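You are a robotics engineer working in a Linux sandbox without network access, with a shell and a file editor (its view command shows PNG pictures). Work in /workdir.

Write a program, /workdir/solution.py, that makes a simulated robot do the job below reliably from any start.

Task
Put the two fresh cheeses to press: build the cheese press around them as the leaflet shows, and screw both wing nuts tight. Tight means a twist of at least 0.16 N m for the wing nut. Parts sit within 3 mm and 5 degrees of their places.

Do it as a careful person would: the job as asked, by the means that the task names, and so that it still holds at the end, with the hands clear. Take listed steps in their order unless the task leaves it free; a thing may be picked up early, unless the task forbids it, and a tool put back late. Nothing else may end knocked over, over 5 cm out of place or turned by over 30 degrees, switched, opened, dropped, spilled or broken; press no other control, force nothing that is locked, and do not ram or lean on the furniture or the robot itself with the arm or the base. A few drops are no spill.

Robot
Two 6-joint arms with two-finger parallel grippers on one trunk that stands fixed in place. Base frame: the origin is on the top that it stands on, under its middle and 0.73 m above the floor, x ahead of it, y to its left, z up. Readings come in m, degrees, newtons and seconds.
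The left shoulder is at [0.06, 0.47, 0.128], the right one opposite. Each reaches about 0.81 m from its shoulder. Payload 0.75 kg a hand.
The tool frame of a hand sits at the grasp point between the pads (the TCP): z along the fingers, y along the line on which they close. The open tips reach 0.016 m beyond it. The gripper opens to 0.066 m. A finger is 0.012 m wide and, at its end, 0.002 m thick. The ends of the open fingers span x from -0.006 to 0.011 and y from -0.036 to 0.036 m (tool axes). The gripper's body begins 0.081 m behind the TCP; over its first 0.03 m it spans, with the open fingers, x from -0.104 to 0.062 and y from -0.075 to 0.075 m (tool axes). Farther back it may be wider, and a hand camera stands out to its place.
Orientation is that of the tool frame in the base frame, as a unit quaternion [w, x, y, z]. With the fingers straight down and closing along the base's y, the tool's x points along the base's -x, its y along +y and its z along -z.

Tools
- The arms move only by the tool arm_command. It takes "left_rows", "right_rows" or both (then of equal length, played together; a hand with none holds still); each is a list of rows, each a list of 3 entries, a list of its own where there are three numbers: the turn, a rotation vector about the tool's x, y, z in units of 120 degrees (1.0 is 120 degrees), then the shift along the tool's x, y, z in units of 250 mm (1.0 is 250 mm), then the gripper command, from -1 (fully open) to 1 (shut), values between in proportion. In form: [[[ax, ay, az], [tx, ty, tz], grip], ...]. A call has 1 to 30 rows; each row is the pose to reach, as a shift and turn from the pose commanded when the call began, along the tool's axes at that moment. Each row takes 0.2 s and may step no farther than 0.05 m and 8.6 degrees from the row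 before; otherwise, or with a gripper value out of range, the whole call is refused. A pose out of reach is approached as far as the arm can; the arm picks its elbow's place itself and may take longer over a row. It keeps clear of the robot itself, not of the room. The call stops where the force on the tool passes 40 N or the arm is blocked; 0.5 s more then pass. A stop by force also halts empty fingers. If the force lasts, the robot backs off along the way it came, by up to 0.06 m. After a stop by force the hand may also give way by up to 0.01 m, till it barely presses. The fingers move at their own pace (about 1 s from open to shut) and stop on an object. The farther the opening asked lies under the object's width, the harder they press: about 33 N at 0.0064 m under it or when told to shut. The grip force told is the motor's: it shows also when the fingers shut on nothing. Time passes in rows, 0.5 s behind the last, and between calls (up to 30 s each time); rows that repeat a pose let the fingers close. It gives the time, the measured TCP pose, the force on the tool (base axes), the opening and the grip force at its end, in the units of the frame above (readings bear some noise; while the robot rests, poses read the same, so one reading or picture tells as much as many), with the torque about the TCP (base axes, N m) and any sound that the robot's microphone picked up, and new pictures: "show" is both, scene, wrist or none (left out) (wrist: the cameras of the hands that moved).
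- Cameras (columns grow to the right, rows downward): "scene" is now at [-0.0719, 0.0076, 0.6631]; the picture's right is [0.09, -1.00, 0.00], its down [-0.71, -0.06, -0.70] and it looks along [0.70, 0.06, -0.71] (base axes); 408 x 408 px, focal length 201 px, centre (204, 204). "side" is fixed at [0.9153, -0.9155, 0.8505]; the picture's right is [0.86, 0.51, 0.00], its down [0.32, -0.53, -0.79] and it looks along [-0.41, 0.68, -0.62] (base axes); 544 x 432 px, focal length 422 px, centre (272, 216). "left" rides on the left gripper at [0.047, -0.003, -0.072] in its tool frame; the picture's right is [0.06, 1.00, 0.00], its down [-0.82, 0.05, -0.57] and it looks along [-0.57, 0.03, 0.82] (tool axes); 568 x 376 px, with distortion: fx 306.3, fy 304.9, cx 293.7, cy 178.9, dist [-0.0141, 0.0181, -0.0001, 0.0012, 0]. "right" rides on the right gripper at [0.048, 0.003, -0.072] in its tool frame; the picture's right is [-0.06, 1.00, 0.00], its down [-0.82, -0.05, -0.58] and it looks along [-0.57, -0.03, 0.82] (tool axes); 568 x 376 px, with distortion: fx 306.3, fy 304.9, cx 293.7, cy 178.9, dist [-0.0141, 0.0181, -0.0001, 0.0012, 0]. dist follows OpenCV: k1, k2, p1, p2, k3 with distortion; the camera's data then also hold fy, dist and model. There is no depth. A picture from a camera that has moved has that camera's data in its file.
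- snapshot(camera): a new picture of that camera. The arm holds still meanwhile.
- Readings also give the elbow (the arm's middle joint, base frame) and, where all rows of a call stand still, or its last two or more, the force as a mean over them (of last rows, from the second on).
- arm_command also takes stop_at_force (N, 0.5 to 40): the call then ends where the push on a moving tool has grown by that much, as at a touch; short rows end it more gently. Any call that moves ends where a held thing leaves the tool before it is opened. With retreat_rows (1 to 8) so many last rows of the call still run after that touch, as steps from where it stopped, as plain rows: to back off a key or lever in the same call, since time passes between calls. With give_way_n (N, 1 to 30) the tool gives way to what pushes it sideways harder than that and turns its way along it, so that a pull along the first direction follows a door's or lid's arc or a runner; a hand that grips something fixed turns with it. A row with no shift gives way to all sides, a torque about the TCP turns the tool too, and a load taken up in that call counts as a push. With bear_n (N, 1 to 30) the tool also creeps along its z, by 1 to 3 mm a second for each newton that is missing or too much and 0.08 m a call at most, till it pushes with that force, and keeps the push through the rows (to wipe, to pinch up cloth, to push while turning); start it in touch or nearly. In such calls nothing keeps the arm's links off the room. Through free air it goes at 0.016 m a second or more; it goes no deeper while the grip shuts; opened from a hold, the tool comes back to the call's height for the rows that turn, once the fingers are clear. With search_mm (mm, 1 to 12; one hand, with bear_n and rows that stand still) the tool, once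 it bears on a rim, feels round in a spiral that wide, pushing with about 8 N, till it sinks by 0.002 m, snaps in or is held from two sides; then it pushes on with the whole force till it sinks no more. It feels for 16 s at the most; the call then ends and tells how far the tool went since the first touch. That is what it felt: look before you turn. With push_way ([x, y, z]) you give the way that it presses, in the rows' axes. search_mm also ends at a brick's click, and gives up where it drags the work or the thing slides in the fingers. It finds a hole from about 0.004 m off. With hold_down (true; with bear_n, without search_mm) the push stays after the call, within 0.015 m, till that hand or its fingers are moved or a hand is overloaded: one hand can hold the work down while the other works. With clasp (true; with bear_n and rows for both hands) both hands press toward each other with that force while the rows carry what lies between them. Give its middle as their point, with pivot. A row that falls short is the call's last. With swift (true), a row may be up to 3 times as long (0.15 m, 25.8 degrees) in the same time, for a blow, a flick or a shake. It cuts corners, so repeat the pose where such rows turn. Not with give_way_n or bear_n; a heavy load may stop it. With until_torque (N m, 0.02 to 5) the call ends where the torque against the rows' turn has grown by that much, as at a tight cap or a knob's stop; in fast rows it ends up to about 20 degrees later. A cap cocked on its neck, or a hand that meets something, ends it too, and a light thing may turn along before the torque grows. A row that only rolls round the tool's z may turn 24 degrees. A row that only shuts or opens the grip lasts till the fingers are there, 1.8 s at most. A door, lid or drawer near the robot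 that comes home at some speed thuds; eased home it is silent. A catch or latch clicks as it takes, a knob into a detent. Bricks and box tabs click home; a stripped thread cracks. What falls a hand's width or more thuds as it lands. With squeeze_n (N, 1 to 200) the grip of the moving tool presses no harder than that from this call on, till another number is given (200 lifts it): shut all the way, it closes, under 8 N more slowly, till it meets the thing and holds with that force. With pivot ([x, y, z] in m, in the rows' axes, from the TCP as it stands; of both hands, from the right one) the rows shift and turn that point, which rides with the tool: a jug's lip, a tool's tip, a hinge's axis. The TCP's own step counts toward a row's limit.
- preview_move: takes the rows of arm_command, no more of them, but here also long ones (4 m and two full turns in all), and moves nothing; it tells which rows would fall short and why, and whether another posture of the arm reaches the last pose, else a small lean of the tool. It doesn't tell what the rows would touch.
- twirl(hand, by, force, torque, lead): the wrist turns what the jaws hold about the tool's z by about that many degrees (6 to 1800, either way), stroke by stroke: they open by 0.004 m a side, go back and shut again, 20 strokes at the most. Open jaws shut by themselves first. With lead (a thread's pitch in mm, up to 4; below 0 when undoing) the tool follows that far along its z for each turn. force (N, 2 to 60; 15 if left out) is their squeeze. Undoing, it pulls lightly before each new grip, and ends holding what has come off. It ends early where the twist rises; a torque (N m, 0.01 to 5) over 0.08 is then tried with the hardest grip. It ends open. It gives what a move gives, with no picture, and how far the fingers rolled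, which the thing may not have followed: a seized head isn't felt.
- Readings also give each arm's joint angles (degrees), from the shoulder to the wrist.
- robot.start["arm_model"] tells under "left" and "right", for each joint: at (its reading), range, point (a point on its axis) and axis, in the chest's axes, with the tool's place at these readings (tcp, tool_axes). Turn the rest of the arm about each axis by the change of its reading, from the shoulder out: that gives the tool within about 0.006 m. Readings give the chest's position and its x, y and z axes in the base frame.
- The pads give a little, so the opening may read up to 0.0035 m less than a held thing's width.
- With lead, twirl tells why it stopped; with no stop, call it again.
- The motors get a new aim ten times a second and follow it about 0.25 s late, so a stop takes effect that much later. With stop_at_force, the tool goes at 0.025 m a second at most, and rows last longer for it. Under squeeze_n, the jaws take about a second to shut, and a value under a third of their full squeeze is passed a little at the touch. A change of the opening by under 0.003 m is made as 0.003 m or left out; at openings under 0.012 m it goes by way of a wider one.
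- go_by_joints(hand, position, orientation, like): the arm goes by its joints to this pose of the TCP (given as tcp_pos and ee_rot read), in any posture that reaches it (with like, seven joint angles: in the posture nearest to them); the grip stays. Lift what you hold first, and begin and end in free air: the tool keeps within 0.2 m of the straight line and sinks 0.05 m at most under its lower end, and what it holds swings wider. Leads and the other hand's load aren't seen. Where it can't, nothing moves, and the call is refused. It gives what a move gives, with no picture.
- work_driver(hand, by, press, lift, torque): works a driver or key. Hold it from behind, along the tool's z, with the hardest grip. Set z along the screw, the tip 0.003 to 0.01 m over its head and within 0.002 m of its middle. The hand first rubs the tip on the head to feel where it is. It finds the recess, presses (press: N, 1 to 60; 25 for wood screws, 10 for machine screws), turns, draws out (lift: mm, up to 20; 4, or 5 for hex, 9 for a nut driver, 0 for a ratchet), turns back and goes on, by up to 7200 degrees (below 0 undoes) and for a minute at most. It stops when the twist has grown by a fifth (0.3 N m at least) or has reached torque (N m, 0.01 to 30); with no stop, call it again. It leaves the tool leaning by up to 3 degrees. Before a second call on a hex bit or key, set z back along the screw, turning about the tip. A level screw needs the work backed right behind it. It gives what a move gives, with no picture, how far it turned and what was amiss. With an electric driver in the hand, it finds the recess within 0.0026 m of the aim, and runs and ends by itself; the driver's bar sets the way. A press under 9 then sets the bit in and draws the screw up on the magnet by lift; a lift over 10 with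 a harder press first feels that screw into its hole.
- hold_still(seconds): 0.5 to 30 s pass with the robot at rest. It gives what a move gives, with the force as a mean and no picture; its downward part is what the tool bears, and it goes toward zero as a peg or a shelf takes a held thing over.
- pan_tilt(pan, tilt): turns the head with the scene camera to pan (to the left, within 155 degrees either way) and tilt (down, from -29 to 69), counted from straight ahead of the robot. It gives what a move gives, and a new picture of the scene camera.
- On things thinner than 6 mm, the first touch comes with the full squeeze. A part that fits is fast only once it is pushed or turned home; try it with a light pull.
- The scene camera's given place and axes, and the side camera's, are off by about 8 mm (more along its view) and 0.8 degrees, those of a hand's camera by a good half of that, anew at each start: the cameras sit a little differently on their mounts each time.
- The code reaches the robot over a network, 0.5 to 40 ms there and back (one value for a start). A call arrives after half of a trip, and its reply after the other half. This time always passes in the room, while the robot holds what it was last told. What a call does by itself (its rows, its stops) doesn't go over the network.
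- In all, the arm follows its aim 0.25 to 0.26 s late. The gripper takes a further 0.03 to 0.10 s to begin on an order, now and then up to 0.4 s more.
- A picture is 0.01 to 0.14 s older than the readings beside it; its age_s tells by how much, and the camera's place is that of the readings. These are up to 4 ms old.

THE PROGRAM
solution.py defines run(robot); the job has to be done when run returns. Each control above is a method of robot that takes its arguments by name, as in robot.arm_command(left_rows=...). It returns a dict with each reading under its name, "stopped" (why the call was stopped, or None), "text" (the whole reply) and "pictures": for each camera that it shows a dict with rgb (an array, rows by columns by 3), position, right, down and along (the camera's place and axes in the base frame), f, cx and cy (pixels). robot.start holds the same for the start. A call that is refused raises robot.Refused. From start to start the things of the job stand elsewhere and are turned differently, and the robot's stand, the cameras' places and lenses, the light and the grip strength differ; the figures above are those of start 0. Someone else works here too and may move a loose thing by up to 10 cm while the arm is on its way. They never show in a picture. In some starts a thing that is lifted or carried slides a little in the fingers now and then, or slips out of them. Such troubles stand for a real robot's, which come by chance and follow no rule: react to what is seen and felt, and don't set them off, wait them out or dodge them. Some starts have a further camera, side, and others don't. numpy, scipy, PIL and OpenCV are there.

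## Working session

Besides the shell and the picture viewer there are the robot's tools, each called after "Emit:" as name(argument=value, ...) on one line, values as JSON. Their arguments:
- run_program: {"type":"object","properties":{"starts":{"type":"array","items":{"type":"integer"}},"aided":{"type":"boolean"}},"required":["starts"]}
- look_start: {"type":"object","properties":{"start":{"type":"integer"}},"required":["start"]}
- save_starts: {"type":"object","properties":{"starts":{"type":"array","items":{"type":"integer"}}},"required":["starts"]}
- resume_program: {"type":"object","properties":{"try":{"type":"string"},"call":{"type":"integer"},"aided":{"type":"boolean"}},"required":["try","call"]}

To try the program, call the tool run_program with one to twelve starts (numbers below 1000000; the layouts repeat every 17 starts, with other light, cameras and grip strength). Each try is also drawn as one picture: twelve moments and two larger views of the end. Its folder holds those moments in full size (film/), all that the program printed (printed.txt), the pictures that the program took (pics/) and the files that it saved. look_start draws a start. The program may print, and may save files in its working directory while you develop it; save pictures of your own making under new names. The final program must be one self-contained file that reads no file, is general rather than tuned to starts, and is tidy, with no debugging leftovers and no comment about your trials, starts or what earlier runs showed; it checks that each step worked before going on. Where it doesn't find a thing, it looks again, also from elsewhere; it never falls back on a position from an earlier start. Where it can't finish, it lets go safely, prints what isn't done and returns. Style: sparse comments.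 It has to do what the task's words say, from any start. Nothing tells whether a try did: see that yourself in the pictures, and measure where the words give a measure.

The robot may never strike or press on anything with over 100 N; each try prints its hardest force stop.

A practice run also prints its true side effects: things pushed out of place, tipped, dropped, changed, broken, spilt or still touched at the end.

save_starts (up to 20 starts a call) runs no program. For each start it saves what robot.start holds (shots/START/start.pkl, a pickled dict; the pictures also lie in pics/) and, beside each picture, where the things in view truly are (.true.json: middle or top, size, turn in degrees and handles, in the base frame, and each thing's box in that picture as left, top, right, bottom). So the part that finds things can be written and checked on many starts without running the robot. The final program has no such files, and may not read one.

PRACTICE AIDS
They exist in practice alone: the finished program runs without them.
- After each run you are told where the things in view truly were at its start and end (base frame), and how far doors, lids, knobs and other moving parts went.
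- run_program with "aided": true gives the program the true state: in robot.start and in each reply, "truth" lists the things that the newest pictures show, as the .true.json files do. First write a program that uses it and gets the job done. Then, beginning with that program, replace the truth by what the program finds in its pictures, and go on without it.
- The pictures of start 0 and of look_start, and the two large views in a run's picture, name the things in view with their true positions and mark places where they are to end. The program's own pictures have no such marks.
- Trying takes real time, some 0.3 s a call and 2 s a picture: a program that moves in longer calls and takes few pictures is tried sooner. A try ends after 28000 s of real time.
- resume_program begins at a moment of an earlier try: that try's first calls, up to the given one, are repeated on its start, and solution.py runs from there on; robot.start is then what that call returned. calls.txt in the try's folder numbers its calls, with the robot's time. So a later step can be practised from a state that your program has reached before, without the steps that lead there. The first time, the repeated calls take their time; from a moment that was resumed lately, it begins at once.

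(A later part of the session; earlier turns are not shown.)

```bash
cd /workdir/dev; ls; wc src/*.py; cat src/a_*.py src/b_*.py src/c_*.py src/d_*.py
```

```text
__pycache__
a.txt
a2.txt
aid.py
b.txt
b2.txt
build.sh
cal
calls.py
cams.pkl
cams2.pkl
carry_old.txt
colours.pkl
dv.py
e1.py
e2.py
ed.py
err11.pkl
err7.pkl
err8.pkl
ex.py
geo.py
geom.pkl
kc.py
kin.py
lg.py
lib.py
lib_new.py
m.png
mont.py
off.py
p.prof
plan.sh
rec.py
rec102.txt
rec103.txt
rec104.txt
rec105.txt
rec106.txt
rec107.txt
rec108.txt
rec109.txt
rec110.txt
rec111.txt
rec112.txt
rec113.txt
rec114.txt
rec115.txt
rec116.txt
rec117.txt
rec118.txt
show.py
sides_a.png
sides_b.png
src
src_old1
src_old2
t1.py
t10.py
t11.py
t12.py
t13.py
t14.py
t15.py
t16.py
t17.py
t18.py
t19.py
t2.py
t20.py
t21.py
t22.py
t23.py
t24.py
t25.py
t26.py
t27.py
t28.py
t29.py
t3.py
t30.py
t31.py
t32.py
t33.py
t34.py
t35.py
t36.py
t37.py
t38.py
t39.py
t4.py
t40.py
t41.py
t42.py
t43.py
t44.py
t45.py
t46.py
t47.py
t48.py
t49.py
t5.py
t50.py
t51.py
t52.py
t53.py
t54.py
t55.py
t56.py
t57.py
t58.py
t59.py
t6.py
t60.py
t61.py
t62.py
t63.py
t64.py
t65.py
t66.py
t7.py
t8.py
t9.py
tab.py
  121   398  2874 src/a_geom.py
  118   657  5135 src/b_shapes.py
   85   660  4671 src/c_kinds.py
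  201  1325  9572 src/d_arm.py
  241  1597 12901 src/e_view.py
   86   399  3340 src/f_belief.py
  165   953  8195 src/g_motion.py
  128   719  6085 src/h_look.py
  166  1184  9489 src/h_seek.py
  119   873  6356 src/i_grip.py
  258  1618 13765 src/i_handle.py
  139   965  7361 src/j_press.py
   83   511  3952 src/k_screw.py
  103   408  4177 src/l_job.py
 2013 12267 97873 total
"""Builds the cheese press around the two cheeses and tightens its wing nuts.

Every part has a small solid model that is fitted to the edges in the hand cameras' pictures.
One Kalman filter holds the poses of the parts together with the errors of both arms and their
cameras, so each picture also calibrates the robot. Lengths are in metres, angles in degrees.
"""
from contextlib import suppress
from itertools import product
from operator import itemgetter

import cv2
import numpy as np
from scipy.linalg import block_diag
from scipy.spatial import ConvexHull
from scipy.spatial.transform import Rotation

MM = 0.001
X, Y, Z = np.eye(3)
first = itemgetter(0)


class Trouble(Exception):
    """A step did not work."""


class Stuck(Exception):
    """The job cannot be finished."""


class NoWay(Trouble):
    """No path to a posture is free."""


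class Lost(Trouble):
    def __init__(self, thing):
        super().__init__(f"a {thing.kind.name} is not where it should be")
        self.thing = thing


# ---------------------------------------------------------------- geometry

def unit(v):
    return v / (np.linalg.norm(v, axis=-1, keepdims=True) + 1e-12)


def norm(v):
    return float(np.linalg.norm(v))


def turn(rotation):
    return cv2.Rodrigues(np.radians(np.asarray(rotation, float)))[0]


def rotvec(R):
    return Rotation.from_matrix(R).as_rotvec(degrees=True)


def pose(p=(0, 0, 0), R=np.eye(3)):
    T = np.eye(4)
    T[:3, :3], T[:3, 3] = R, p
    return T


def flat(x, y, z=0.0, yaw=0.0):
    return pose((x, y, z), turn(Z * yaw))


def pointing(p, azimuth, lean):
    """A tool pose whose fingers point down and lean towards the azimuth."""
    return pose(p, turn(Z * azimuth) @ turn(Y * (180 - lean)))


def inv(T):
    return pose(-T[:3, :3].T @ T[:3, 3], T[:3, :3].T)


def apply(T, points):
    return np.asarray(points) @ T[:3, :3].T + T[:3, 3]


def shifted(T, shift):
    return pose(T[:3, 3] + shift, T[:3, :3])


def turned(T, rotation, about):
    R = turn(rotation)
    return pose(about + R @ (T[:3, 3] - about), R @ T[:3, :3])


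def nudged(T, step):
    """T after a step of three shifts (mm) and three turns about its own origin."""
    return pose(T[:3, 3] + step[:3] * MM, turn(step[3:]) @ T[:3, :3])


def step_to(A, B):
    return np.r_[(B[:3, 3] - A[:3, 3]) / MM, rotvec(B[:3, :3] @ A[:3, :3].T)]


def between(A, B):
    """Poses along the straight way from A to B."""
    step = step_to(A, B)
    count = int(np.abs(step).max() / 10) + 1
    return [nudged(A, step * k / count) for k in range(1, count + 1)]


def angle(a, b):
    return float(np.degrees(np.arccos(np.clip(unit(a) @ unit(b), -1, 1))))


def heading(v):
    return float(np.degrees(np.arctan2(v[1], v[0])))


def wrap(a, period=360.0):
    return (a + period / 2) % period - period / 2


def turn_onto(a, b):
    return unit(np.cross(a, b)) * angle(a, b)


# ---------------------------------------------------------------- shapes

def ring(r, z, x=0.0, y=0.0, n=32):
    a = np.arange(n) * 2 * np.pi / n
    r = r * (1 + 1 / np.cos(np.pi / n)) / 2
    return np.c_[x + r * np.cos(a), y + r * np.sin(a), np.full(n, z)] * MM


def lathe(*profile, x=0.0, y=0.0):
    return np.vstack([ring(r, z, x, y) for r, z in profile])


def drum(r, z0, z1, x=0.0, y=0.0):
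    return lathe((r, z0), (r, z1), x=x, y=y)


def slab(length, width, z0, z1, corner=0.0):
    dx, dy = length / 2 - corner, width / 2 - corner
    return np.vstack([ring(corner, z, sx * dx, sy * dy, 20)
                      for z in (z0, z1) for sx in (-1, 1) for sy in (-1, 1)])


def mirrored(points, axis):
    return points * (1 - 2 * axis)


class Hull:
    def __init__(self, points):
        hull = ConvexHull(points)
        self.corners = points[hull.vertices]
        self.planes = np.unique(hull.equations.round(6), axis=0)
        face = np.repeat(np.arange(len(hull.simplices)), 3)
        k = np.tile(np.arange(3), len(hull.simplices))
        other = hull.neighbors[face, k]
        n1, n2 = hull.equations[face, :3], hull.equations[other, :3]
        bend = (n1 * n2).sum(1)
        keep = (face < other) & (bend < 0.9999)
        self.a = points[hull.simplices[face, (k + 1) % 3]][keep]
        self.b = points[hull.simplices[face, (k + 2) % 3]][keep]
        self.n1, self.n2, self.sharp = n1[keep], n2[keep], bend[keep] < 0.5
        self.centre = (points.min(0) + points.max(0)) / 2
        self.radius = np.linalg.norm(points - self.centre, axis=1).max()

    def span(self, eye, rays, grow):
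        """The stretch of each ray (0 at the eye, 1 at its end) that lies inside."""
        height = self.planes[:, :3] @ eye + self.planes[:, 3] - grow
        rate = rays @ self.planes[:, :3].T
        t = -height / np.where(np.abs(rate) < 1e-12, 1e-12, rate)
        return np.where(rate < 0, t, 0).max(1), np.where(rate >= 0, t, 1).min(1).clip(max=1)

    def depth(self, points):
        return (points @ self.planes[:, :3].T + self.planes[:, 3]).max(-1)


class Solid(Hull):
    """A convex body of one material, less its convex hollows."""

    def __init__(self, skin, points, *hollows):
        super().__init__(points)
        self.skin, self.hollows = skin, [Hull(h) for h in hollows]
        self.walls = [h.planes[np.abs(h.planes[:, None] - self.planes).max(2).min(1) > 1e-5]
                      for h in self.hollows]

    def distance(self, points):
        return np.max([self.depth(points)] + [-(points @ w[:, :3].T + w[:, 3]).max(-1)
                                              for w in self.walls], axis=0)

    def entry(self, eye, rays):
        """Where along each ray it first meets the body; 1 if it misses."""
        t0, t1 = self.span(eye, rays, 0)
        for hollow in self.hollows:
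            h0, h1 = hollow.span(eye, rays, 0.01 * MM)
            t0 = np.where((h0 <= t0) & (h1 > t0), h1, t0)
        return np.where(t0 < t1, t0, 1)

    def hides(self, eye, points):
        rays = points - eye
        length, centre = np.linalg.norm(rays, axis=1), self.centre - eye
        hidden = centre @ centre - (rays @ centre / length) ** 2 < self.radius ** 2
        near = rays[hidden]
        if not len(near):
            return hidden
        t0, t1 = self.span(eye, near, -0.15 * MM)
        inside = t1 - t0
        for hollow in self.hollows:
            h0, h1 = hollow.span(eye, near, 0.15 * MM)
            inside -= np.clip(np.minimum(t1, h1) - np.maximum(t0, h0), 0, None)
        hidden[hidden] = inside * length[hidden] > 0.1 * MM
        return hidden

    def frame(self, spacing):
        """Points along the sharp edges."""
        points = np.vstack([np.linspace(a, b, int(norm(b - a) / spacing) + 2)
                            for a, b in zip(self.a[self.sharp], self.b[self.sharp])] + [self.corners])
        return points[np.unique(np.rint(points / spacing), axis=0, return_index=True)[1]]

    def outline(self, eye, spacing):
        """Points on the outline and the sharp edges: place, direction, outward side, is outline."""
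        found = []
        for hull in [self] + self.hollows:
            front1 = ((eye - hull.a) * hull.n1).sum(1) > 0
            front2 = ((eye - hull.a) * hull.n2).sum(1) > 0
            if hull is self:
                rim = front1 != front2
                use, side = rim | (hull.sharp & front1), hull.n1 + hull.n2
            else:
                use = hull.sharp & (self.depth(hull.a) > -1e-5) & (self.depth(hull.b) > -1e-5)
                side = -np.where(np.abs(hull.n1[:, 2:]) < 0.5, hull.n1, hull.n2)
                rim = ((eye - hull.a) * side).sum(1) < 0
            a, along = hull.a[use], (hull.b - hull.a)[use]
            ends = np.r_[0, np.cumsum(np.linalg.norm(along, axis=1))]
            at = np.arange(spacing / 2, ends[-1], spacing)
            i = np.searchsorted(ends, at) - 1
            t = (at - ends[i]) / (ends[i + 1] - ends[i])
            found.append((a[i] + along[i] * t[:, None], unit(along[i]), side[use][i], rim[use][i]))
        return [np.concatenate(column) for column in zip(*found)]


# ---------------------------------------------------------------- the parts (sizes in mm)

class Kind:
    """A sort of part. It looks the same after a turn by `spin` about its z (0: it is round) and,
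    if it flips, upside down. It can rest at the given tilts about its x."""

    def __init__(self, name, spin, *solids, flips=False, tilts=(0,)):
        self.name, self.spin, self.solids, self.flips, self.tilts = name, spin, solids, flips, tilts
        self.skin, self.corners = solids[0].skin, np.vstack([solid.corners for solid in solids])
        self.half = np.abs(self.corners).max(0)
        self.radius = np.linalg.norm(self.corners, axis=1).max()
        frame = np.vstack([solid.frame(max(self.radius / 12, 5 * MM)) for solid in solids])
        self.balls = np.c_[frame, np.zeros(len(frame))]

    def distance(self, points):
        return np.min([solid.distance(points) for solid in self.solids], axis=0)

    def resting(self, place, tilt, yaw):
        R = turn(Z * yaw) @ turn(X * tilt)
        return pose(place - Z * (self.corners @ R[2]).min(), R)


def spun(T, step):
    return [T @ flat(0, 0, yaw=yaw) for yaw in range(0, 360, step)]


def likenesses(kind, T):
    """The poses in which a part looks just as it does at T."""
    if not kind.spin:
        T = T @ flat(0, 0, yaw=heading(T[2, :2]))
    return [S @ pose(R=turn(X * flip)) for S in spun(T, kind.spin or 15)
            for flip in (0, 180)[:1 + kind.flips]]


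def likeness(kind, A, B):
    return any(np.allclose(T, B, atol=0.01) for T in likenesses(kind, A))


def tube(skin, outer, inner, height):
    return Solid(skin, drum(outer, -height / 2, height / 2), drum(inner, -height / 2, height / 2))


def wedge(width, *profile):
    return np.array([(x, y, z) for y in (-width / 2, width / 2) for x, z in profile]) * MM


ROD_X, ROD_TOP, DISC_X = 102, 160.5, 39.5
FULL_OPENING, PAD = 0.066, np.array([3, 0, 16.6]) * MM
WING = np.array([(x, y, z) for y in (-1.95, 1.95) for x, z in (
    (7, -8), (12.5, -7), (20, 2), (20, 6), (18, 9), (15, 10.5), (10.5, 8.5), (7, 0))]) * MM
FINGER = np.array([(-1.8, 0.15, 16.6), (8.2, 0.15, 16.6), (-1.8, 1.5, 16.6), (8.2, 1.5, 16.6),
                   (-18.1, 4.55, -30), (23, 4.55, -30), (-12, 20.8, -30), (18, 20.8, -30)]) * MM
KNUCKLE = np.vstack([FINGER[4:], MM * np.array([(x, y, z) for y, z, xs in (
    (6, -50, (-26, 31)), (23, -42, (-22, 27)), (24, -54, (-24, 31)), (6, -78, (-22, 27)),
    (26, -78, (-22, 27))) for x in xs])])

TRAY = Kind("tray", 180, Solid("dark wood", slab(240, 300, -5, 5, 12)))
BASE = Kind("press base", 180,
            Solid("wood", slab(250, 120, 0, 22), slab(172, 92, 18, 22)),
            *[Solid("steel", drum(r, 22, top, x)) for x in (-ROD_X, ROD_X)
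              for r, top in ((3.9, ROD_TOP), (9, 24))])
PAN = Kind("whey pan", 180,
           Solid("steel", slab(170, 90, -9, 9, 10), slab(164, 84, -7, 9, 7)),
           *[Solid("steel", drum(25, -7, -1, x)) for x in (-DISC_X, DISC_X)])
HOOP = Kind("hoop", 0, tube("blue", 30, 27.2, 48), flips=True, tilts=(0, 90))
CHEESE = Kind("cheese", 0, Solid("cream", lathe((25.4, -15), (25.4, 12.3), (22.7, 15))), tilts=(0, 90))
FOLLOWER = Kind("follower", 0, Solid("wood", drum(26, -18, -9)), Solid("wood", drum(9, -9, 18)),
                tilts=(0, 122, 180))
BAR = Kind("bar", 180, Solid("wood", slab(240, 30, -9, 9, 6),
                             *[drum(4.5, -9, 9, x) for x in (-ROD_X, ROD_X)]), flips=True, tilts=(0, 90))
SPRING = Kind("spring", 0, tube("red", 9.7, 6.2, 30), flips=True, tilts=(0, 90))
COLLAR = Kind("collar", 0, tube("brass", 12, 4.3, 10), flips=True, tilts=(0, 90))
NUT = Kind("wing nut", 180, Solid("steel", drum(8, -10.5, 0), drum(4.25, -10.5, 0)),
           Solid("steel", WING), Solid("steel", mirrored(WING, X)), tilts=(0, 90, 180))
PEGS = Kind("pegs", 360, *[Solid("wood", drum(3.5, 5, 13, x, y))
                           for x in (-92, -40, 12) for y in (-120, -68)])
LEAFLET = Kind("leaflet", 360, Solid("steel", wedge(420, (96.5, 0), (96.5, 3), (-53, 265), (-57, 265), (-96.5, 0))))
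LEAFLET_FACE = Kind("leaflet's face", 360, Solid("steel", wedge(420, (96.5, 3), (-53, 265), (-55, 264), (94.5, 2))))
UNSEEN = Kind("unseen", 360, Solid("", wedge(720, (350, 0), (130, 270), (75, 270), (75, 0))),
              Solid("", slab(900, 1200, 0, 170) + X * 0.635))
JAW = Kind("jaw", 360, Solid("black", FINGER), Solid("black", KNUCKLE))
PALM = Kind("palm", 360, *[Solid("black", wedge(width, *profile)) for width, profile in (
    (151, ((-20, -70), (20, -70), (20, -98), (-20, -98))),
    (50, ((20, -98), (20, -140), (-80, -142), (-118, -118), (-105, -92))),
    (22, ((20, -80), (20, -95), (50, -90), (63, -80), (50, -66))))])
# ---------------------------------------------------------------- arms

SHOULDERS = {"left": np.array([0.06, 0.47, 0.128]), "right": np.array([0.06, -0.47, 0.128])}
JOINT_SIGNS = {"left": np.array([-1, 1, 1, -1, 1, -1]), "right": np.ones(6)}
JOINT_LOW = np.array([-100, -95, 28, -160, 12, -165])
JOINT_HIGH = np.array([100, 66, 160, 160, 121, 165])
UPPER_ARM, FOREARM, HAND = np.array([0.05955, 0, 0.3]), 0.3, 0.1997
JOINT_STEP = np.array([0.04, 0.06, 0.08, 0.1, 0.1, 0.15])
# Errors of an arm: its stand (6), its joints after the first (5) and its camera's mount (6).
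ARM_DOUBT = np.r_[5, 5, 3, 0.4, 0.4, 0.7, 0.5, 0.5, 2, 2, 2, 5, 3, 8, 0.5, 0.5, 0.5]
ARM_DRIFT = np.r_[[0.2] * 3, [0.01] * 3, [0.02] * 2, [0.06] * 3, [0] * 6]


def balls(radius, xs, ys, zs):
    return np.array([(x, y, z, radius) for x, y, z in product(xs, ys, zs)]) * MM


FINGER_BALLS = np.vstack([balls(r, (3 - x, 3, 3 + x), [y], [z]) for r, x, y, z in (
    (1, 4.5, 1, 15.6), (1.8, 5.5, 2.4, 10), (3, 6.5, 4.2, 3), (4.6, 8.5, 6.6, -7), (6.6, 10.5, 9.8, -19),
    (9, 14, 14, -35), (12, 17, 16, -54))])
PALM_BALLS = np.pad(np.vstack([solid.frame(9 * MM) for solid in PALM.solids]), ((0, 0), (0, 1)))
HAND_BALLS = np.vstack([balls(25, [0], (-20, 20), (-45, -5)), balls(28, [0], (-58, -20, 20, 58), [-84]),
                        balls(36, (-88, -45, -5), [0], [-116]), balls(18, [48], [0], [-80])])
# From the hand over the wrist and the elbow down the upper arm.
LIMB_RADII = np.array([36, 36, 42, 42, 44, 44, 44, 40, 36, 36, 36, 36, 38, 40, 40] + [38] * 8) * MM


def moved_balls(T, these):
    return np.c_[apply(T, these[:, :3]), these[:, 3]]


def jaw_poses(tool, opening):
    return [tool @ pose(Y * s * opening / 2, np.diag([1, s, 1])) for s in (-1, 1)]


def links(q):
    """Elbow, wrist and tool pose as seen from the shoulder."""
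    R = turn(Z * q[0]) @ turn(Y * q[1])
    elbow = R @ UPPER_ARM
    R = R @ turn(Y * (q[2] - 90))
    wrist = elbow + FOREARM * R[:, 0]
    R = R @ turn(X * q[3]) @ turn(Y * q[4]) @ turn(X * q[5]) @ turn(Y * 90)
    return elbow, wrist, pose(wrist + HAND * R[:, 2], R)


def joints(T):
    """The elbow-up postures for tool poses seen from the shoulder; NaN where there is none."""
    wrist = T[..., :3, 3] - HAND * T[..., :3, 2]
    a, b, c = norm(UPPER_ARM), FOREARM, np.linalg.norm(wrist, axis=-1)
    c = np.where((c > 0.1) & (c < a + b), c, np.nan)
    kink, swing = np.arctan2(UPPER_ARM[0], UPPER_ARM[2]), np.arctan2(wrist[..., 1], wrist[..., 0])
    lift = np.arccos(wrist[..., 2] / c) - np.arccos((a * a + c * c - b * b) / (2 * a * c)) - kink
    bend = np.pi - np.arccos((a * a + b * b - c * c) / (2 * a * b)) + kink
    ahead = np.multiply.outer(np.cos(swing), X) + np.multiply.outer(np.sin(swing), Y)
    left = np.multiply.outer(np.cos(swing), Y) - np.multiply.outer(np.sin(swing), X)
    level, steep = np.sin(lift + bend)[..., None], np.cos(lift + bend)[..., None]
    W = np.stack([level * ahead + steep * Z, left, level * Z - steep * ahead], -2) @ T[..., :3, :3]
    return np.degrees(np.stack([swing, lift, bend, np.arctan2(W[..., 1, 2], -W[..., 2, 2]),
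                                np.arccos(W[..., 0, 2].clip(-1, 1)), np.arctan2(W[..., 0, 1], -W[..., 0, 0])], -1))


def sag(q):
    upper, fore = np.sin(np.radians([q[1] + 11, q[1] + q[2]]))
    return np.array([0, 1.1 * upper + 0.45 * fore, 0.55 * fore, 0, 0, 0])


class Lens:
    """The data of a camera."""

    def __init__(self, picture):
        axes = np.c_[picture["right"], picture["down"], picture["along"]]
        self.pose = pose(picture["position"], Rotation.from_matrix(axes).as_matrix())
        self.focal = np.array([picture["f"], picture.get("fy", picture["f"])])
        self.centre = np.array([picture["cx"], picture["cy"]]) - 0.5
        self.warp = picture.get("dist", np.zeros(5))
        self.size = np.array(picture["rgb"].shape[1::-1])

    def project(self, points):
        """Pixels of points that are given in the camera's frame."""
        xy = points[..., :2] / np.maximum(points[..., 2:], MM)
        r2 = np.minimum((xy * xy).sum(-1, keepdims=True), 2)
        k1, k2, p1, p2, _ = self.warp
        xy = (xy * (1 + k1 * r2 + k2 * r2 * r2) + 2 * xy.prod(-1, keepdims=True) * [p1, p2]
              + (r2 + 2 * xy * xy) * [p2, p1])
        return xy * self.focal + self.centre


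class Arm:
    """One arm: its calibration, and commands that make up for sag and joint friction."""

    def __init__(self, side, start):
        self.side, self.shoulder = side, SHOULDERS[side]
        self.errors = np.zeros(len(ARM_DOUBT))
        self.read(start)
        self.lens = Lens(start["pictures"][side])
        self.mount = inv(self.pose()) @ self.lens.pose
        self.aim, self.way, self.opening = self.q, np.zeros(6), FULL_OPENING
        self.grip = None
        self.table_colour = np.float32([150, 175, 145])
        # Per joint: what sag() misses, and half the width of the friction's dead band.
        self.lag = np.c_[[0, 0.12, 0, 0, 0.15, 0], [0.26, 0.67, 0.45, 0.17, 0.17, 0.28]]
        self.lag_cov = np.tile(np.diag([0.1, 0.07]) ** 2, (6, 1, 1))

    def read(self, reply):
        """Takes the posture that best agrees with both the joint and the tool readings."""
        q = JOINT_SIGNS[self.side] * np.delete(reply[self.side + "_joint angles"], 2)
        R = Rotation.from_quat(np.roll(reply[self.side + "_ee_rot"], -1)).as_matrix()
        T = links(q)[2]
        noise = np.repeat([0.12, 0.06], 3)
        J = np.array([step_to(T, links(q + dq)[2]) / noise for dq in np.eye(6) * 0.05]).T
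        miss = step_to(T, pose(reply[self.side + "_tcp_pos"] - self.shoulder, R)) / noise
        self.q = q + 0.05 * np.linalg.solve(J.T @ J + np.eye(6), J.T @ miss)
        self.width = reply[self.side + "_grip_width"]

    def nudge(self, step):
        self.errors = self.errors + step

    def chain(self):
        return [self]

    def stand(self):
        return nudged(pose(self.shoulder), self.errors[:6])

    def pose(self, q=None):
        return self.stand() @ links((self.q if q is None else q) + np.r_[0, self.errors[6:11]])[2]

    def camera(self, q=None):
        return self.pose(q) @ nudged(self.mount, self.errors[11:])

    def postures(self, tools):
        q = joints(inv(self.stand()) @ tools)
        return np.where((q > JOINT_LOW) & (q < JOINT_HIGH), q - np.r_[0, self.errors[6:11]], np.nan)

    def solve(self, T):
        q = self.postures(T)
        return None if np.isnan(q).any() else q

    def reach(self, T):
        """The posture for a tool pose, with the tool leant outwards if it has to be."""
        axis = unit(np.cross(T[:3, 3] - self.shoulder, Z))
        for lean in np.arange(0, 8, 0.25) ** 2:
            q = self.solve(turned(T, axis * lean, T[:3, 3]))
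            if q is not None:
                return q
        raise Trouble("a place is out of reach")

    def facing(self, point, azimuth, pitch, distance):
        """The tool pose whose camera looks at a point; a pitch of 0 is straight down."""
        T = pointing(point, azimuth, pitch - angle(self.mount[:3, 2], Z))
        return shifted(T, point - apply(T @ self.mount, Z * distance))

    def jaws(self, q):
        return [(JAW, T) for T in jaw_poses(self.pose(q), self.width - 1.5 * MM)]

    def limb(self, q):
        """Balls that cover the arm behind the hand."""
        elbow, wrist, tool = links(q + np.r_[0, self.errors[6:11]])
        centres = np.vstack([apply(tool, np.outer([-0.145, -0.172], Z)), np.linspace(wrist, elbow, 13),
                             np.outer(np.linspace(0.92, 0.35, 8), elbow)])
        return np.c_[apply(self.stand(), centres), LIMB_RADII]

    def aims(self, path, rest):
        """The commands that lead the joints through the postures of a path.

        A joint that has to move is aimed past its dead band; one at rest is aimed at its middle.
        """
        aims, last, self.way = [], self.q, np.zeros(6)
        for q in path:
            moves = np.abs(q - last) > JOINT_STEP
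            self.way = np.where(moves, np.sign(q - last), self.way)
            last = np.where(moves, q, last)
            middle = q - sag(q) - self.lag[:, 0]
            aims.append(middle + self.way * self.lag[:, 1])
        return aims + aims[-1:] + [middle] * rest

    def rows(self, aims):
        """The rows for these aims; an aim that is too far for one row is followed late."""
        origin, rows = inv(links(self.aim)[2]), [np.zeros(6)]
        for aim in aims:
            for share in np.arange(1, 0, -0.05):
                q = self.aim + share * (aim - self.aim)
                row = step_to(np.eye(4), origin @ links(q)[2])
                step = np.abs(row - rows[-1])
                if norm(step[:3]) < 49 and norm(step[3:]) < (8.5 if step[:5].max() > 1e-6 else 23.5):
                    break
            self.aim, rows = q, rows + [row]
        grip = float(np.clip(1 - 2 * self.opening / FULL_OPENING, -1, 1))
        return [[(row[3:] / 120).tolist(), (row[:3] / 250).tolist(), grip] for row in rows[1:]]

    def learn_lag(self, before, goal):
        """Learns from where a move through free air has left the joints."""
        travel = min(norm(self.q - before), 30)
        self.lag_cov = self.lag_cov + np.diag([5e-5 + 1e-4 * travel, 1e-5 * travel])
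        for j in np.flatnonzero(self.way):
            h = np.array([1, -self.way[j]])
            spread = self.lag_cov[j] @ h
            gain = spread / (h @ spread + 0.13 ** 2)
            self.lag[j] += gain * np.clip(self.q[j] - goal[j], -0.4, 0.4)
            self.lag_cov[j] -= np.outer(gain, spread)
```

```bash
cd /workdir/dev; cat src/e_*.py src/f_*.py src/g_*.py
```

```text
# ---------------------------------------------------------------- pictures

# The table's colour under white light; the ranges of hue, saturation and brightness (the table's is 1).
TABLE_GREEN = np.float32([0.858, 1, 0.831])
SKINS = {"dark wood": ((12, 35), (0.2, 0.85), (0.2, 0.9)), "wood": ((24, 68), (0.14, 0.75), (0.82, 9)),
         "cream": ((25, 80), (-1, 0.33), (1.02, 9)), "steel": ((-999, 999), (-1, 0.115), (0.6, 9)),
         "blue": ((185, 230), (0.22, 2), (0.2, 9)), "red": ((-15, 13), (0.5, 2), (0.05, 9)),
         "brass": ((31, 66), (0.2, 2), (0.35, 9)), "table": ((80, 135), (0.1, 0.35), (0.5, 1.3))}
PALE = ("wood", "cream", "steel", "brass")
SUBLEVELS = np.float32(64)  # gradients are stored as whole numbers of this many to a grey level


def within(values, limits, soft):
    return np.clip(np.minimum(values - limits[0], limits[1] - values) / soft + 0.5, 0, 1)


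def sample(image, pixels):
    found = cv2.remap(image, pixels.astype(np.float32).reshape(len(pixels), -1, 2), None,
                      cv2.INTER_LINEAR)
    return found.reshape(pixels.shape[:-1] + image.shape[2:])


def packed(shares):
    return np.rint(255 * shares).astype(np.uint8)


class Sight:
    """What the camera of an arm can see from a posture."""

    def __init__(self, arm, q, other):
        self.arm, self.q, self.lens = arm, q, arm.lens
        self.hands = arm.jaws(q) + other.jaws(other.q) + [(PALM, other.pose())]
        self.limb = other.limb(other.q)
        self.taken_from = self.camera()

    def camera(self):
        return self.arm.camera(self.q)

    def pixels(self, points):
        return self.lens.project(apply(inv(self.camera()), points))

    def sees(self, points, scenery=()):
        camera = self.camera()
        local = apply(inv(camera), points)
        pixels = self.lens.project(local)
        seen = (local[:, 2] > 0.02) & (pixels > 3).all(1) & (pixels < self.lens.size - 4).all(1)
        limb = apply(inv(self.taken_from), self.limb[:, :3])
        ahead = unit(local) @ limb.T
        seen &= ~((ahead > 0) & (ahead < np.linalg.norm(local, axis=1, keepdims=True))
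                  & ((limb ** 2).sum(1) - ahead ** 2 < self.limb[:, 3] ** 2)).any(1)
        drift = camera @ inv(self.taken_from)
        things = [(kind, drift @ T) for kind, T in self.hands] + list(scenery)
        rays = unit(points[seen] - camera[:3, 3])
        for kind, T in things:
            centre = T[:3, 3] - camera[:3, 3]
            if (centre @ centre - (rays @ centre) ** 2).min(initial=np.inf) < kind.radius ** 2:
                eye, moved = apply(inv(T), camera[:3, 3]), apply(inv(T), points)
                for solid in kind.solids:
                    seen[seen] = ~solid.hides(eye, moved[seen])
        return seen


class View(Sight):
    """A picture from a hand's camera."""

    def __init__(self, picture, arm, other):
        super().__init__(arm, arm.q, other)
        self.rgb, self.spread_edges, self.skins = picture["rgb"], {}, {}
        image = self.image()
        self.gy, self.gx = np.rint(np.gradient(SUBLEVELS * image, axis=(0, 1))).astype(np.int16)
        colours = image[::4, ::4].reshape(-1, 3)
        red, green, blue = colours.T
        table = (green > np.max([red, blue, 0.56 * (red + blue)], axis=0)) & (green > 70)
        if table.mean() > 0.04:
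            arm.table_colour = np.median(colours[table], axis=0)
        self.white = arm.table_colour / TABLE_GREEN

    def image(self):
        return cv2.GaussianBlur(self.rgb.astype(np.float32), (0, 0), 0.7)

    def skin_map(self, skin, blur):
        """How much each pixel looks like a material, up to 255."""
        if (skin, blur) not in self.skins:
            if blur:
                found = cv2.GaussianBlur(self.skin_map(skin, 0), (0, 0), blur * 0.7)
            else:
                hues, saturations, brightnesses = SKINS[skin]
                image = self.image()
                colours, burnt = image / self.white, image > 249
                colours = np.where(burnt, colours.max(2, keepdims=True), colours)
                hue, saturation, _ = cv2.split(cv2.cvtColor(colours, cv2.COLOR_RGB2HSV))
                middle = sum(hues) / 2
                found = packed(within(wrap(hue - middle) + middle, hues, 2 + 1 / (saturation + 0.001))
                               * np.maximum(within(saturation, saturations, 0.05),
                                            within(saturation + 0.06 * burnt[..., 0], saturations, 0.05))
                               * within(colours[..., 1], brightnesses, 0.15))
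            self.skins[skin, blur] = found
        return self.skins[skin, blur]

    def shades(self, skin, points):
        pixels = np.rint(self.pixels(points)).astype(int).clip(0, self.lens.size - 1)
        return self.skin_map(skin, 0)[pixels[:, 1], pixels[:, 0]] / 255

    def edge_map(self, blur):
        """How near each pixel is to an edge, up to 255, for eight directions of the edge's normal."""
        if blur not in self.spread_edges:
            if blur:
                disc = cv2.getStructuringElement(cv2.MORPH_ELLIPSE, (2 * blur - 1,) * 2)
                maps = [cv2.GaussianBlur(cv2.dilate(m, disc), (0, 0), blur)
                        for m in self.edge_map(0)]
            else:
                gx, gy = self.gx / SUBLEVELS, self.gy / SUBLEVELS
                xx, xy, yy = [np.einsum("ijk,ijk->ij", a, b) for a, b in ((gx, gx), (gx, gy), (gy, gy))]
                turns = np.arange(8, dtype=np.float32) * np.float32(np.pi / 8)
                across = np.sqrt(np.abs([xx * c * c + 2 * xy * c * s + yy * s * s
                                         for c, s in zip(np.cos(turns), np.sin(turns))]))
                maps = np.maximum(across - np.roll(across, 4, axis=0) - 2, 0)
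                maps = packed(maps / (maps + 6))
            self.spread_edges[blur] = np.array(maps)
        return self.spread_edges[blur]

    def nearest_edges(self, pixels, normals, reach):
        """Offset and strength of the likeliest edge along each normal."""
        steps = np.arange(-reach - 1, reach + 1.1, 0.5)
        line = pixels[:, None] + steps[:, None] * normals[:, None]
        gx, gy = sample(self.gx, line) / SUBLEVELS, sample(self.gy, line) / SUBLEVELS
        nx, ny = normals.T[:, :, None, None]
        across = np.linalg.norm(gx * nx + gy * ny, axis=2)
        clean = np.maximum(across - np.linalg.norm(gx * ny - gy * nx, axis=2), 0)[:, 2:-2]
        peak = (across[:, 2:-2] >= across[:, 3:-1]) & (across[:, 2:-2] >= across[:, 1:-3])
        merit = peak * np.sqrt(clean) * np.exp(-(steps[2:-2] / reach) ** 2)
        i, best = np.arange(len(pixels)), merit.argmax(1)
        a, b, c = across[i, best], across[i, best + 2], across[i, best + 4]
        offset = steps[best + 2] + np.clip((a - c) / np.minimum(2 * (a - 2 * b + c), -1e-3), -0.5, 0.5)
        return offset, clean[i, best] * peak[i, best]


class Trace:
    """The edges of a part that a view should show, and how they move when the part does."""

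    def __init__(self, view, kind, T, scenery):
        camera = view.camera()
        eye = apply(inv(T), camera[:3, 3])
        spacing = max(3 * norm(eye) / view.lens.focal[0], kind.radius / 45)
        outlines = [solid.outline(eye, spacing) for solid in kind.solids]
        points, along, side, rim = [np.concatenate(column) for column in zip(*outlines)]
        tinted = np.concatenate([o[3] & (solid.skin == kind.skin) for o, solid in zip(outlines, kind.solids)])
        seen = view.sees(apply(T, points), [(kind, T)] + scenery)
        self.view, self.share = view, (seen & rim).sum() / max(rim.sum(), 1)
        self.points, self.along, self.side, self.rim = points[seen], along[seen], side[seen], rim[seen]
        self.weight, self.tinted, self.skin = np.where(self.rim, 1, 0.4), tinted[seen], kind.skin
        local = apply(inv(camera) @ T, self.points)
        self.pixels = view.lens.project(local)
        x, y, z = local.T
        flow = np.array([[1 / z, 0 * z, -x / z ** 2], [0 * z, 1 / z, -y / z ** 2]]).transpose(2, 0, 1)
        flow = view.lens.focal[:, None] * flow @ camera[:3, :3].T
        tangent, outward = [np.einsum("nij,nj->ni", flow, v @ T[:3, :3].T)
                            for v in (self.along, self.side)]
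        normals = unit(tangent[:, ::-1] * [1, -1])
        self.normals = normals * np.where((normals * outward).sum(1, keepdims=True) < 0, -1, 1)
        turning = np.radians(np.cross((self.points @ T[:3, :3].T)[:, None], flow))
        if not kind.spin:
            turning -= (turning @ T[:3, 2])[..., None] * T[:3, 2]
        self.flow = np.concatenate([flow * MM, turning], axis=2)
        self.some = slice(None, None, len(self.points) // 120 + 1)

    def blur(self, doubt):
        """The doubt of the edges' places, in pixels."""
        return np.sqrt(np.einsum("nij,jk,nik->n", self.flow, doubt, self.flow).mean())

    def moved(self, steps, out=0):
        """Rows and columns of some of the points after each step, `out` pixels outside the edges."""
        pixels = (self.pixels + out * self.normals)[self.some, :, None] + self.flow[self.some] @ steps.T
        return tuple(np.rint(pixels[:, k]).astype(int).clip(0, self.view.lens.size[k] - 1) for k in (1, 0))

    def merits(self, steps, blur):
        """How well the edges lie on edges of the picture after each of these steps."""
        way = np.rint(np.arctan2(*self.normals[self.some].T[::-1]) * 8 / np.pi).astype(int) % 8
        weight = self.weight[self.some]
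        return weight @ self.view.edge_map(blur)[(way[:, None], *self.moved(steps))] / (255 * weight.sum())

    def contrasts(self, steps, blur):
        """How much more the picture has the part's colour inside its outline than outside."""
        skin, weight = self.view.skin_map(self.skin, blur), self.tinted[self.some] / 255
        inside, outside = [weight @ skin[self.moved(steps, side * (1 + blur))] for side in (-1, 1)]
        return (inside - outside) / (255 * weight.sum() + 1)


def traces_of(views, kind, T, scenery):
    return [t for t in (Trace(view, kind, T, scenery) for view in views) if len(t.points) >= 15]


def hunt(views, kind, T, doubt, scenery):
    """Searches the range of a doubtful pose for the place where the model's edges fit best."""
    draws = np.random.default_rng(0)
    root, best = np.linalg.cholesky(doubt + np.eye(6) * 1e-6), np.zeros((1, 6))
    for scale in (1.3, 0.7, 0.4, 0.22, 0.12):
        traces = traces_of(views, kind, nudged(T, root @ best[0]), scenery)
        spread = scale * max([t.blur(doubt) for t in traces], default=0)
        if spread < 0.8:
            break
        tries = np.vstack([best, np.repeat(best, 900 // len(best), 0) + scale * draws.normal(size=(900, 6))])
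        steps, blur = (tries - best[0]) @ root.T, 1 if spread < 5 else 2 if spread < 12 else 4
        merit = np.mean([t.merits(steps, blur) + 0.3 * t.contrasts(steps, blur) for t in traces], axis=0)
        best = tries[np.argsort(0.005 * (tries ** 2).sum(1) - merit)[:12]]
    return nudged(T, root @ best[0])


class Fit:
    """The pose near T, within its doubt, at which a model best fits the edges in some views."""

    def __init__(self, views, kind, T, doubt, scenery):
        self.kind, self.merit, self.contrast, self.share = kind, 0.0, 0.0, 0.0
        self.pose = hunt(views, kind, T, doubt, scenery)
        # The seventh unknown is how far bright or dark outlines seem to swell, in pixels.
        prior = block_diag(np.linalg.inv(doubt + np.eye(6) * 1e-6), 1 / 0.2 ** 2)
        for reach in (4, 3, 2, 2):
            traces = traces_of(views, kind, self.pose, scenery)
            if not traces:
                return
            offset, strength = np.hstack([t.view.nearest_edges(t.pixels, t.normals, reach)
                                          for t in traces])
            J = np.vstack([np.c_[np.einsum("ni,nij->nj", t.normals, t.flow), t.rim] for t in traces])
            expected = np.concatenate([t.weight for t in traces])
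            found = expected * np.clip((strength - 2.5) / 8, 0, 1)
            step, pull = np.zeros(7), prior @ np.r_[step_to(self.pose, T), 0]
            for width in (1, 0.7, 0.5, 0.35, 0.35):
                weight = found / (1 + ((offset - J @ step) / (width * reach)) ** 2) ** 2 / 0.5 ** 2
                H, b = J.T @ (J * weight[:, None]), J.T @ (weight * offset)
                step = np.linalg.solve(H + prior, b + pull)
            anchor, self.pose = self.pose, nudged(self.pose, step[:6])
        self.merit = found @ np.exp(-(offset - J @ step) ** 2) / expected.sum()
        self.contrast = np.mean([t.contrasts(step[None, :6], 1) for t in traces])
        self.share = max(t.share for t in traces)
        cov = np.linalg.inv(H + np.diag([1e-4] * 6 + [prior[6, 6]]))
        self.anchor, self.step, self.cov = anchor, (cov @ b)[:6], cov[:6, :6]

    def score(self):
        return self.merit + 0.3 * self.contrast


# ---------------------------------------------------------------- what is believed

def doubt(shift, rise, tilt, yaw):
    return np.diag(np.square([shift, shift, rise, tilt, tilt, yaw], dtype=float))


class Thing:
    """A part, with its pose in the frame of its parent: a hand, another part or the room."""

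    def __init__(self, kind, T):
        self.kind, self.local, self.parent, self.lost = kind, T, None, False
        self.lay = T  # how it lay before it was picked up
        self.faint = False  # it was missed once although it had not moved

    def pose(self):
        return self.parent.pose() @ self.local if self.parent else self.local

    def points(self):
        return apply(self.pose(), self.kind.balls[:, :3])

    def chain(self):
        return [self] + (self.parent.chain() if self.parent else [])

    def nudge(self, step):
        self.local = nudged(self.local, step)


class Belief:
    """A Kalman filter over arms and things; each keeps its own mean, this keeps the covariance."""

    def __init__(self):
        self.slots, self.cov = {}, np.zeros((0, 0))

    def reset(self, member, cov):
        if member not in self.slots:
            self.slots[member] = len(self.cov) + np.arange(len(cov))
            self.cov = block_diag(self.cov, cov)
        slot = self.slots[member]
        self.cov[slot] = self.cov[:, slot] = 0
        self.loosen(member, cov)

    def loosen(self, member, cov):
        self.cov[np.ix_(self.slots[member], self.slots[member])] += cov

    def slope(self, measure, members):
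        value = measure()
        J = np.zeros((len(value), len(self.cov)))
        for member in set(members):
            slot = self.slots[member]
            for column, step in zip(slot, np.eye(len(slot)) * 0.01):
                member.nudge(step)
                J[:, column] = (measure() - value) / 0.01
                member.nudge(-step)
        return J

    def correct(self, J, miss, noise):
        """Takes a measurement in, unless it is far from all that is believed."""
        spread = self.cov @ J.T
        weight = np.linalg.inv(J @ spread + noise)
        surprise = miss @ weight @ miss
        if surprise > 50:
            return False
        weight /= max(surprise / 15, 1)
        step = spread @ weight @ miss
        for member, slot in self.slots.items():
            member.nudge(step[slot])
        self.cov -= spread @ weight @ spread.T
        self.cov = (self.cov + self.cov.T) / 2
        return True

    def observe(self, view, thing, scenery, least, slack=0.12):
        """Fits a thing to a view and takes the fit in if its merit is at least `least`."""
        camera, T = view.camera(), thing.pose()
        J = self.slope(lambda: step_to(T, camera @ inv(view.camera()) @ thing.pose()),
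                       [view.arm] + thing.chain())
        lever = np.eye(6)
        lever[:3, 3:] = np.radians(np.cross(T[:3, 3] - camera[:3, 3], np.eye(3))) / MM
        jitter = doubt(slack, slack, slack * 0.8, slack * 0.8)
        if view.arm not in thing.chain():
            jitter += lever @ doubt(0.12, 0.12, 0.05, 0.05) @ lever.T
        fit = Fit([view], thing.kind, T, J @ self.cov @ J.T + jitter, scenery)
        fit.taken = fit.merit >= least and self.correct(
            J, step_to(T, fit.anchor) + fit.step, fit.cov + jitter)
        return fit


# ---------------------------------------------------------------- moving

FAST, SLOW, CREEP = 36, 12, 4  # mm in a row
FAR = 0.03


def through(*postures):
    return np.vstack([postures[0]] + [np.linspace(a, b, int(norm((b - a) * [2, 2, 2, 1, 1, 0.5]) / 3) + 2)[1:]
                                      for a, b in zip(postures, postures[1:])])


def strides(path):
    """The lengths of a path's steps in mm; a turn of the tool by a degree counts as five."""
    tools = [links(q)[2] for q in path]
    steps = np.array([step_to(A, B) for A, B in zip(tools, tools[1:])])
    return np.maximum(np.linalg.norm(steps[:, :3], axis=1), 5 * np.linalg.norm(steps[:, 3:], axis=1))


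def apart(these, those):
    return (np.linalg.norm(these[..., None, :3] - those[:, :3], axis=-1)
            - these[..., None, 3] - those[:, 3]).min(-1)


class Robot:
    """Moves the arms among the things that are believed to be there."""

    def __init__(self, controls):
        self.controls, self.things = controls, []
        self.arms = self.left, self.right = [Arm(side, controls.start) for side in SHOULDERS]

    def other(self, arm):
        return self.right if arm is self.left else self.left

    def held(self, arm):
        return [thing for thing in self.things if thing.parent is arm]

    def call(self, control, moving, **arguments):
        try:
            reply = getattr(self.controls, control)(**arguments)
        except self.controls.Refused as refusal:
            reply = self.controls.hold_still(seconds=0.5)
            reply["stopped"] = f"a move was refused ({refusal})"
        for arm in self.arms:
            arm.read(reply)
            if reply["stopped"] and arm in moving:
                arm.aim = arm.q
        return reply

    def jump(self, arm, q):
        """Goes to a posture by the joints, after which the commanded pose is known for certain."""
        T = shifted(links(q)[2], arm.shoulder)
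        arm.aim = q
        self.call("go_by_joints", [arm], hand=arm.side, position=T[:3, 3].tolist(),
                  orientation=np.roll(Rotation.from_matrix(T[:3, :3]).as_quat(), 1).tolist(),
                  like=np.insert(q * JOINT_SIGNS[arm.side], 2, 0).tolist())

    def send(self, aims, show="none", **options):
        count = max(len(these) for these in aims.values())
        size = int(np.ceil(count / np.ceil(count / 24)))
        for start in range(0, count, size):
            rows = {arm.side + "_rows": arm.rows(these[start:start + size])
                    for arm, these in aims.items()}
            reply = self.call("arm_command", aims, show=show if start + size >= count else "none",
                              **rows, **options)
            if reply["stopped"]:
                raise Trouble(reply["stopped"])
        return reply

    def follow(self, paths, pace, free=True, show="none"):
        """Plays paths of equal length together; `free` tells that nothing will be touched."""
        paths = {arm: np.vstack([arm.q, path]) for arm, path in paths.items()}
        along = np.r_[0, np.cumsum(np.max([strides(path) for path in paths.values()], axis=0) + 1e-6)]
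        count = int(along[-1] / pace) + 3
        speeds = np.minimum(np.minimum(np.arange(count), np.arange(count)[::-1]) + 1, 3)
        at = np.cumsum(speeds) / speeds.sum() * along[-1]
        reply = self.send({arm: arm.aims(np.array([np.interp(at, along, q) for q in path.T]).T, free)
                           for arm, path in paths.items()}, show)
        for arm, path in paths.items():
            if free:
                arm.learn_lag(path[0], path[-1])
        return reply

    def slide(self, arm, T, pace=SLOW, **options):
        """Takes the tool along a straight line."""
        return self.follow({arm: [arm.reach(P) for P in between(arm.pose(), T)]}, pace, **options)

    def settle(self, arm, T, aside, up):
        """Comes to rest within some mm of T, trying again while friction leaves the tool too far off."""
        for attempt in range(8):
            miss = step_to(arm.pose(), T)
            if max(norm(miss[:2]) / aside, abs(miss[2]) / up, norm(miss[3:]) / aside) < 1 + attempt / 6:
                break
            self.slide(arm, T)

    def set_jaws(self, arms, opening, squeeze=200):
        for arm in arms:
            arm.opening = opening
        return self.send({arm: [arm.aim] * 3 for arm in arms}, squeeze_n=squeeze)

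    def gaps(self, these, skip=()):
        """How far each ball is from the table and from the things, up to FAR."""
        points, gap = these[..., :3], these[..., 2].copy()
        for thing in self.things:
            if thing not in skip and not thing.lost:
                local = apply(inv(thing.pose()), points)
                near = (np.abs(local) - thing.kind.half).max(-1) < these[..., 3] + FAR
                if near.any():
                    gap[near] = np.minimum(gap[near], thing.kind.distance(local[near]))
        return np.minimum(gap - these[..., 3], FAR)

    def room(self, arm, path, opening, target=None):
        """The arm's clearance at each posture. Its fingers may touch the target."""
        held, tools = self.held(arm), [arm.pose(q) for q in path]
        ends = [moved_balls(T, FINGER_BALLS) for T in jaw_poses(np.eye(4), opening)]
        ends = np.vstack(ends + [moved_balls(t.local, t.kind.balls) for t in held if t is not target])
        body = np.array([np.vstack([arm.limb(q), moved_balls(T, PALM_BALLS)]) for q, T in zip(path, tools)])
        tall = np.vstack([t.points() for t in self.things if t not in held and not t.lost])
        tall = np.array([apply(inv(T), tall[tall[:, 2] > 0.03]) for T in tools])
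        near = np.linalg.norm(tall + Z * 0.1, axis=2) < 0.15
        palm = np.full(near.shape, FAR)
        palm[near] = PALM.distance(tall[near])
        return np.min([self.gaps(body, held).min(1) - 3 * MM, palm.min(1) - 2 * MM,
                       self.gaps(np.array([moved_balls(T, ends) for T in tools]), held + [target]).min(1)],
                      axis=0)

    def elbow_room(self, arm, path, coming=()):
        """How far, less a margin, the arm keeps from the other one as that is now and is going to be."""
        def body(a, q):
            return np.vstack([a.limb(q), moved_balls(a.pose(q), HAND_BALLS)])
        other = self.other(arm)
        return apart(np.array([body(arm, q) for q in path]),
                     np.vstack([body(other, q) for q in (other.q, *coming)])).min(1) - 0.02

    def exits(self, arm, q):
        """Short ways that lead up and away from a posture, with their lengths."""
        tool, ways = arm.pose(q), [(0, [q])]
        for height in (0.04, 0.09, 0.15):
            ways.append((height + 0.01, [q, np.maximum(q - [0, 150 * height, 0, 0, 0, 0], JOINT_LOW)]))
            with suppress(Trouble):
                ways.append((height, [q] + [arm.reach(T) for T in between(tool, shifted(tool, Z * height))]))
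        return ways

    def route(self, arm, goal):
        """A path to a posture that keeps clear of everything, the other arm included."""
        draws = np.random.default_rng(0)
        pairs = sorted(product(self.exits(arm, arm.q), self.exits(arm, goal)), key=lambda p: p[0][0] + p[1][0])
        ways = [out + back[::-1] for (_, out), (_, back) in pairs]
        for (_, out), (_, back) in pairs * 2:
            detour = (out[-1] + back[-1]) / 2 + draws.normal([0, -15, 0, 0, 0, 0], [12, 12, 15, 15, 15, 25])
            ways.append(out + [detour.clip(JOINT_LOW, JOINT_HIGH)] + back[::-1])
        best = (0, None)
        for count, way in enumerate(ways):
            path = through(*way)
            room = np.minimum(self.room(arm, path, arm.width), self.elbow_room(arm, path))
            along = np.r_[0, np.cumsum(strides(path))] * MM
            eased = np.minimum(room[0] + along / 15, room[-1] + (along[-1] - along) / 15) - 3 * MM
            best = max(best, (room[room < eased].min(initial=FAR), path), key=first)
            if best[0] > max(0.02 - count * 0.3 * MM, 0.006):
                return best[1]
        raise NoWay("no way is free")

    def travel(self, arm, goal, **options):
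        return self.follow({arm: self.route(arm, goal)}, FAST, **options)
```

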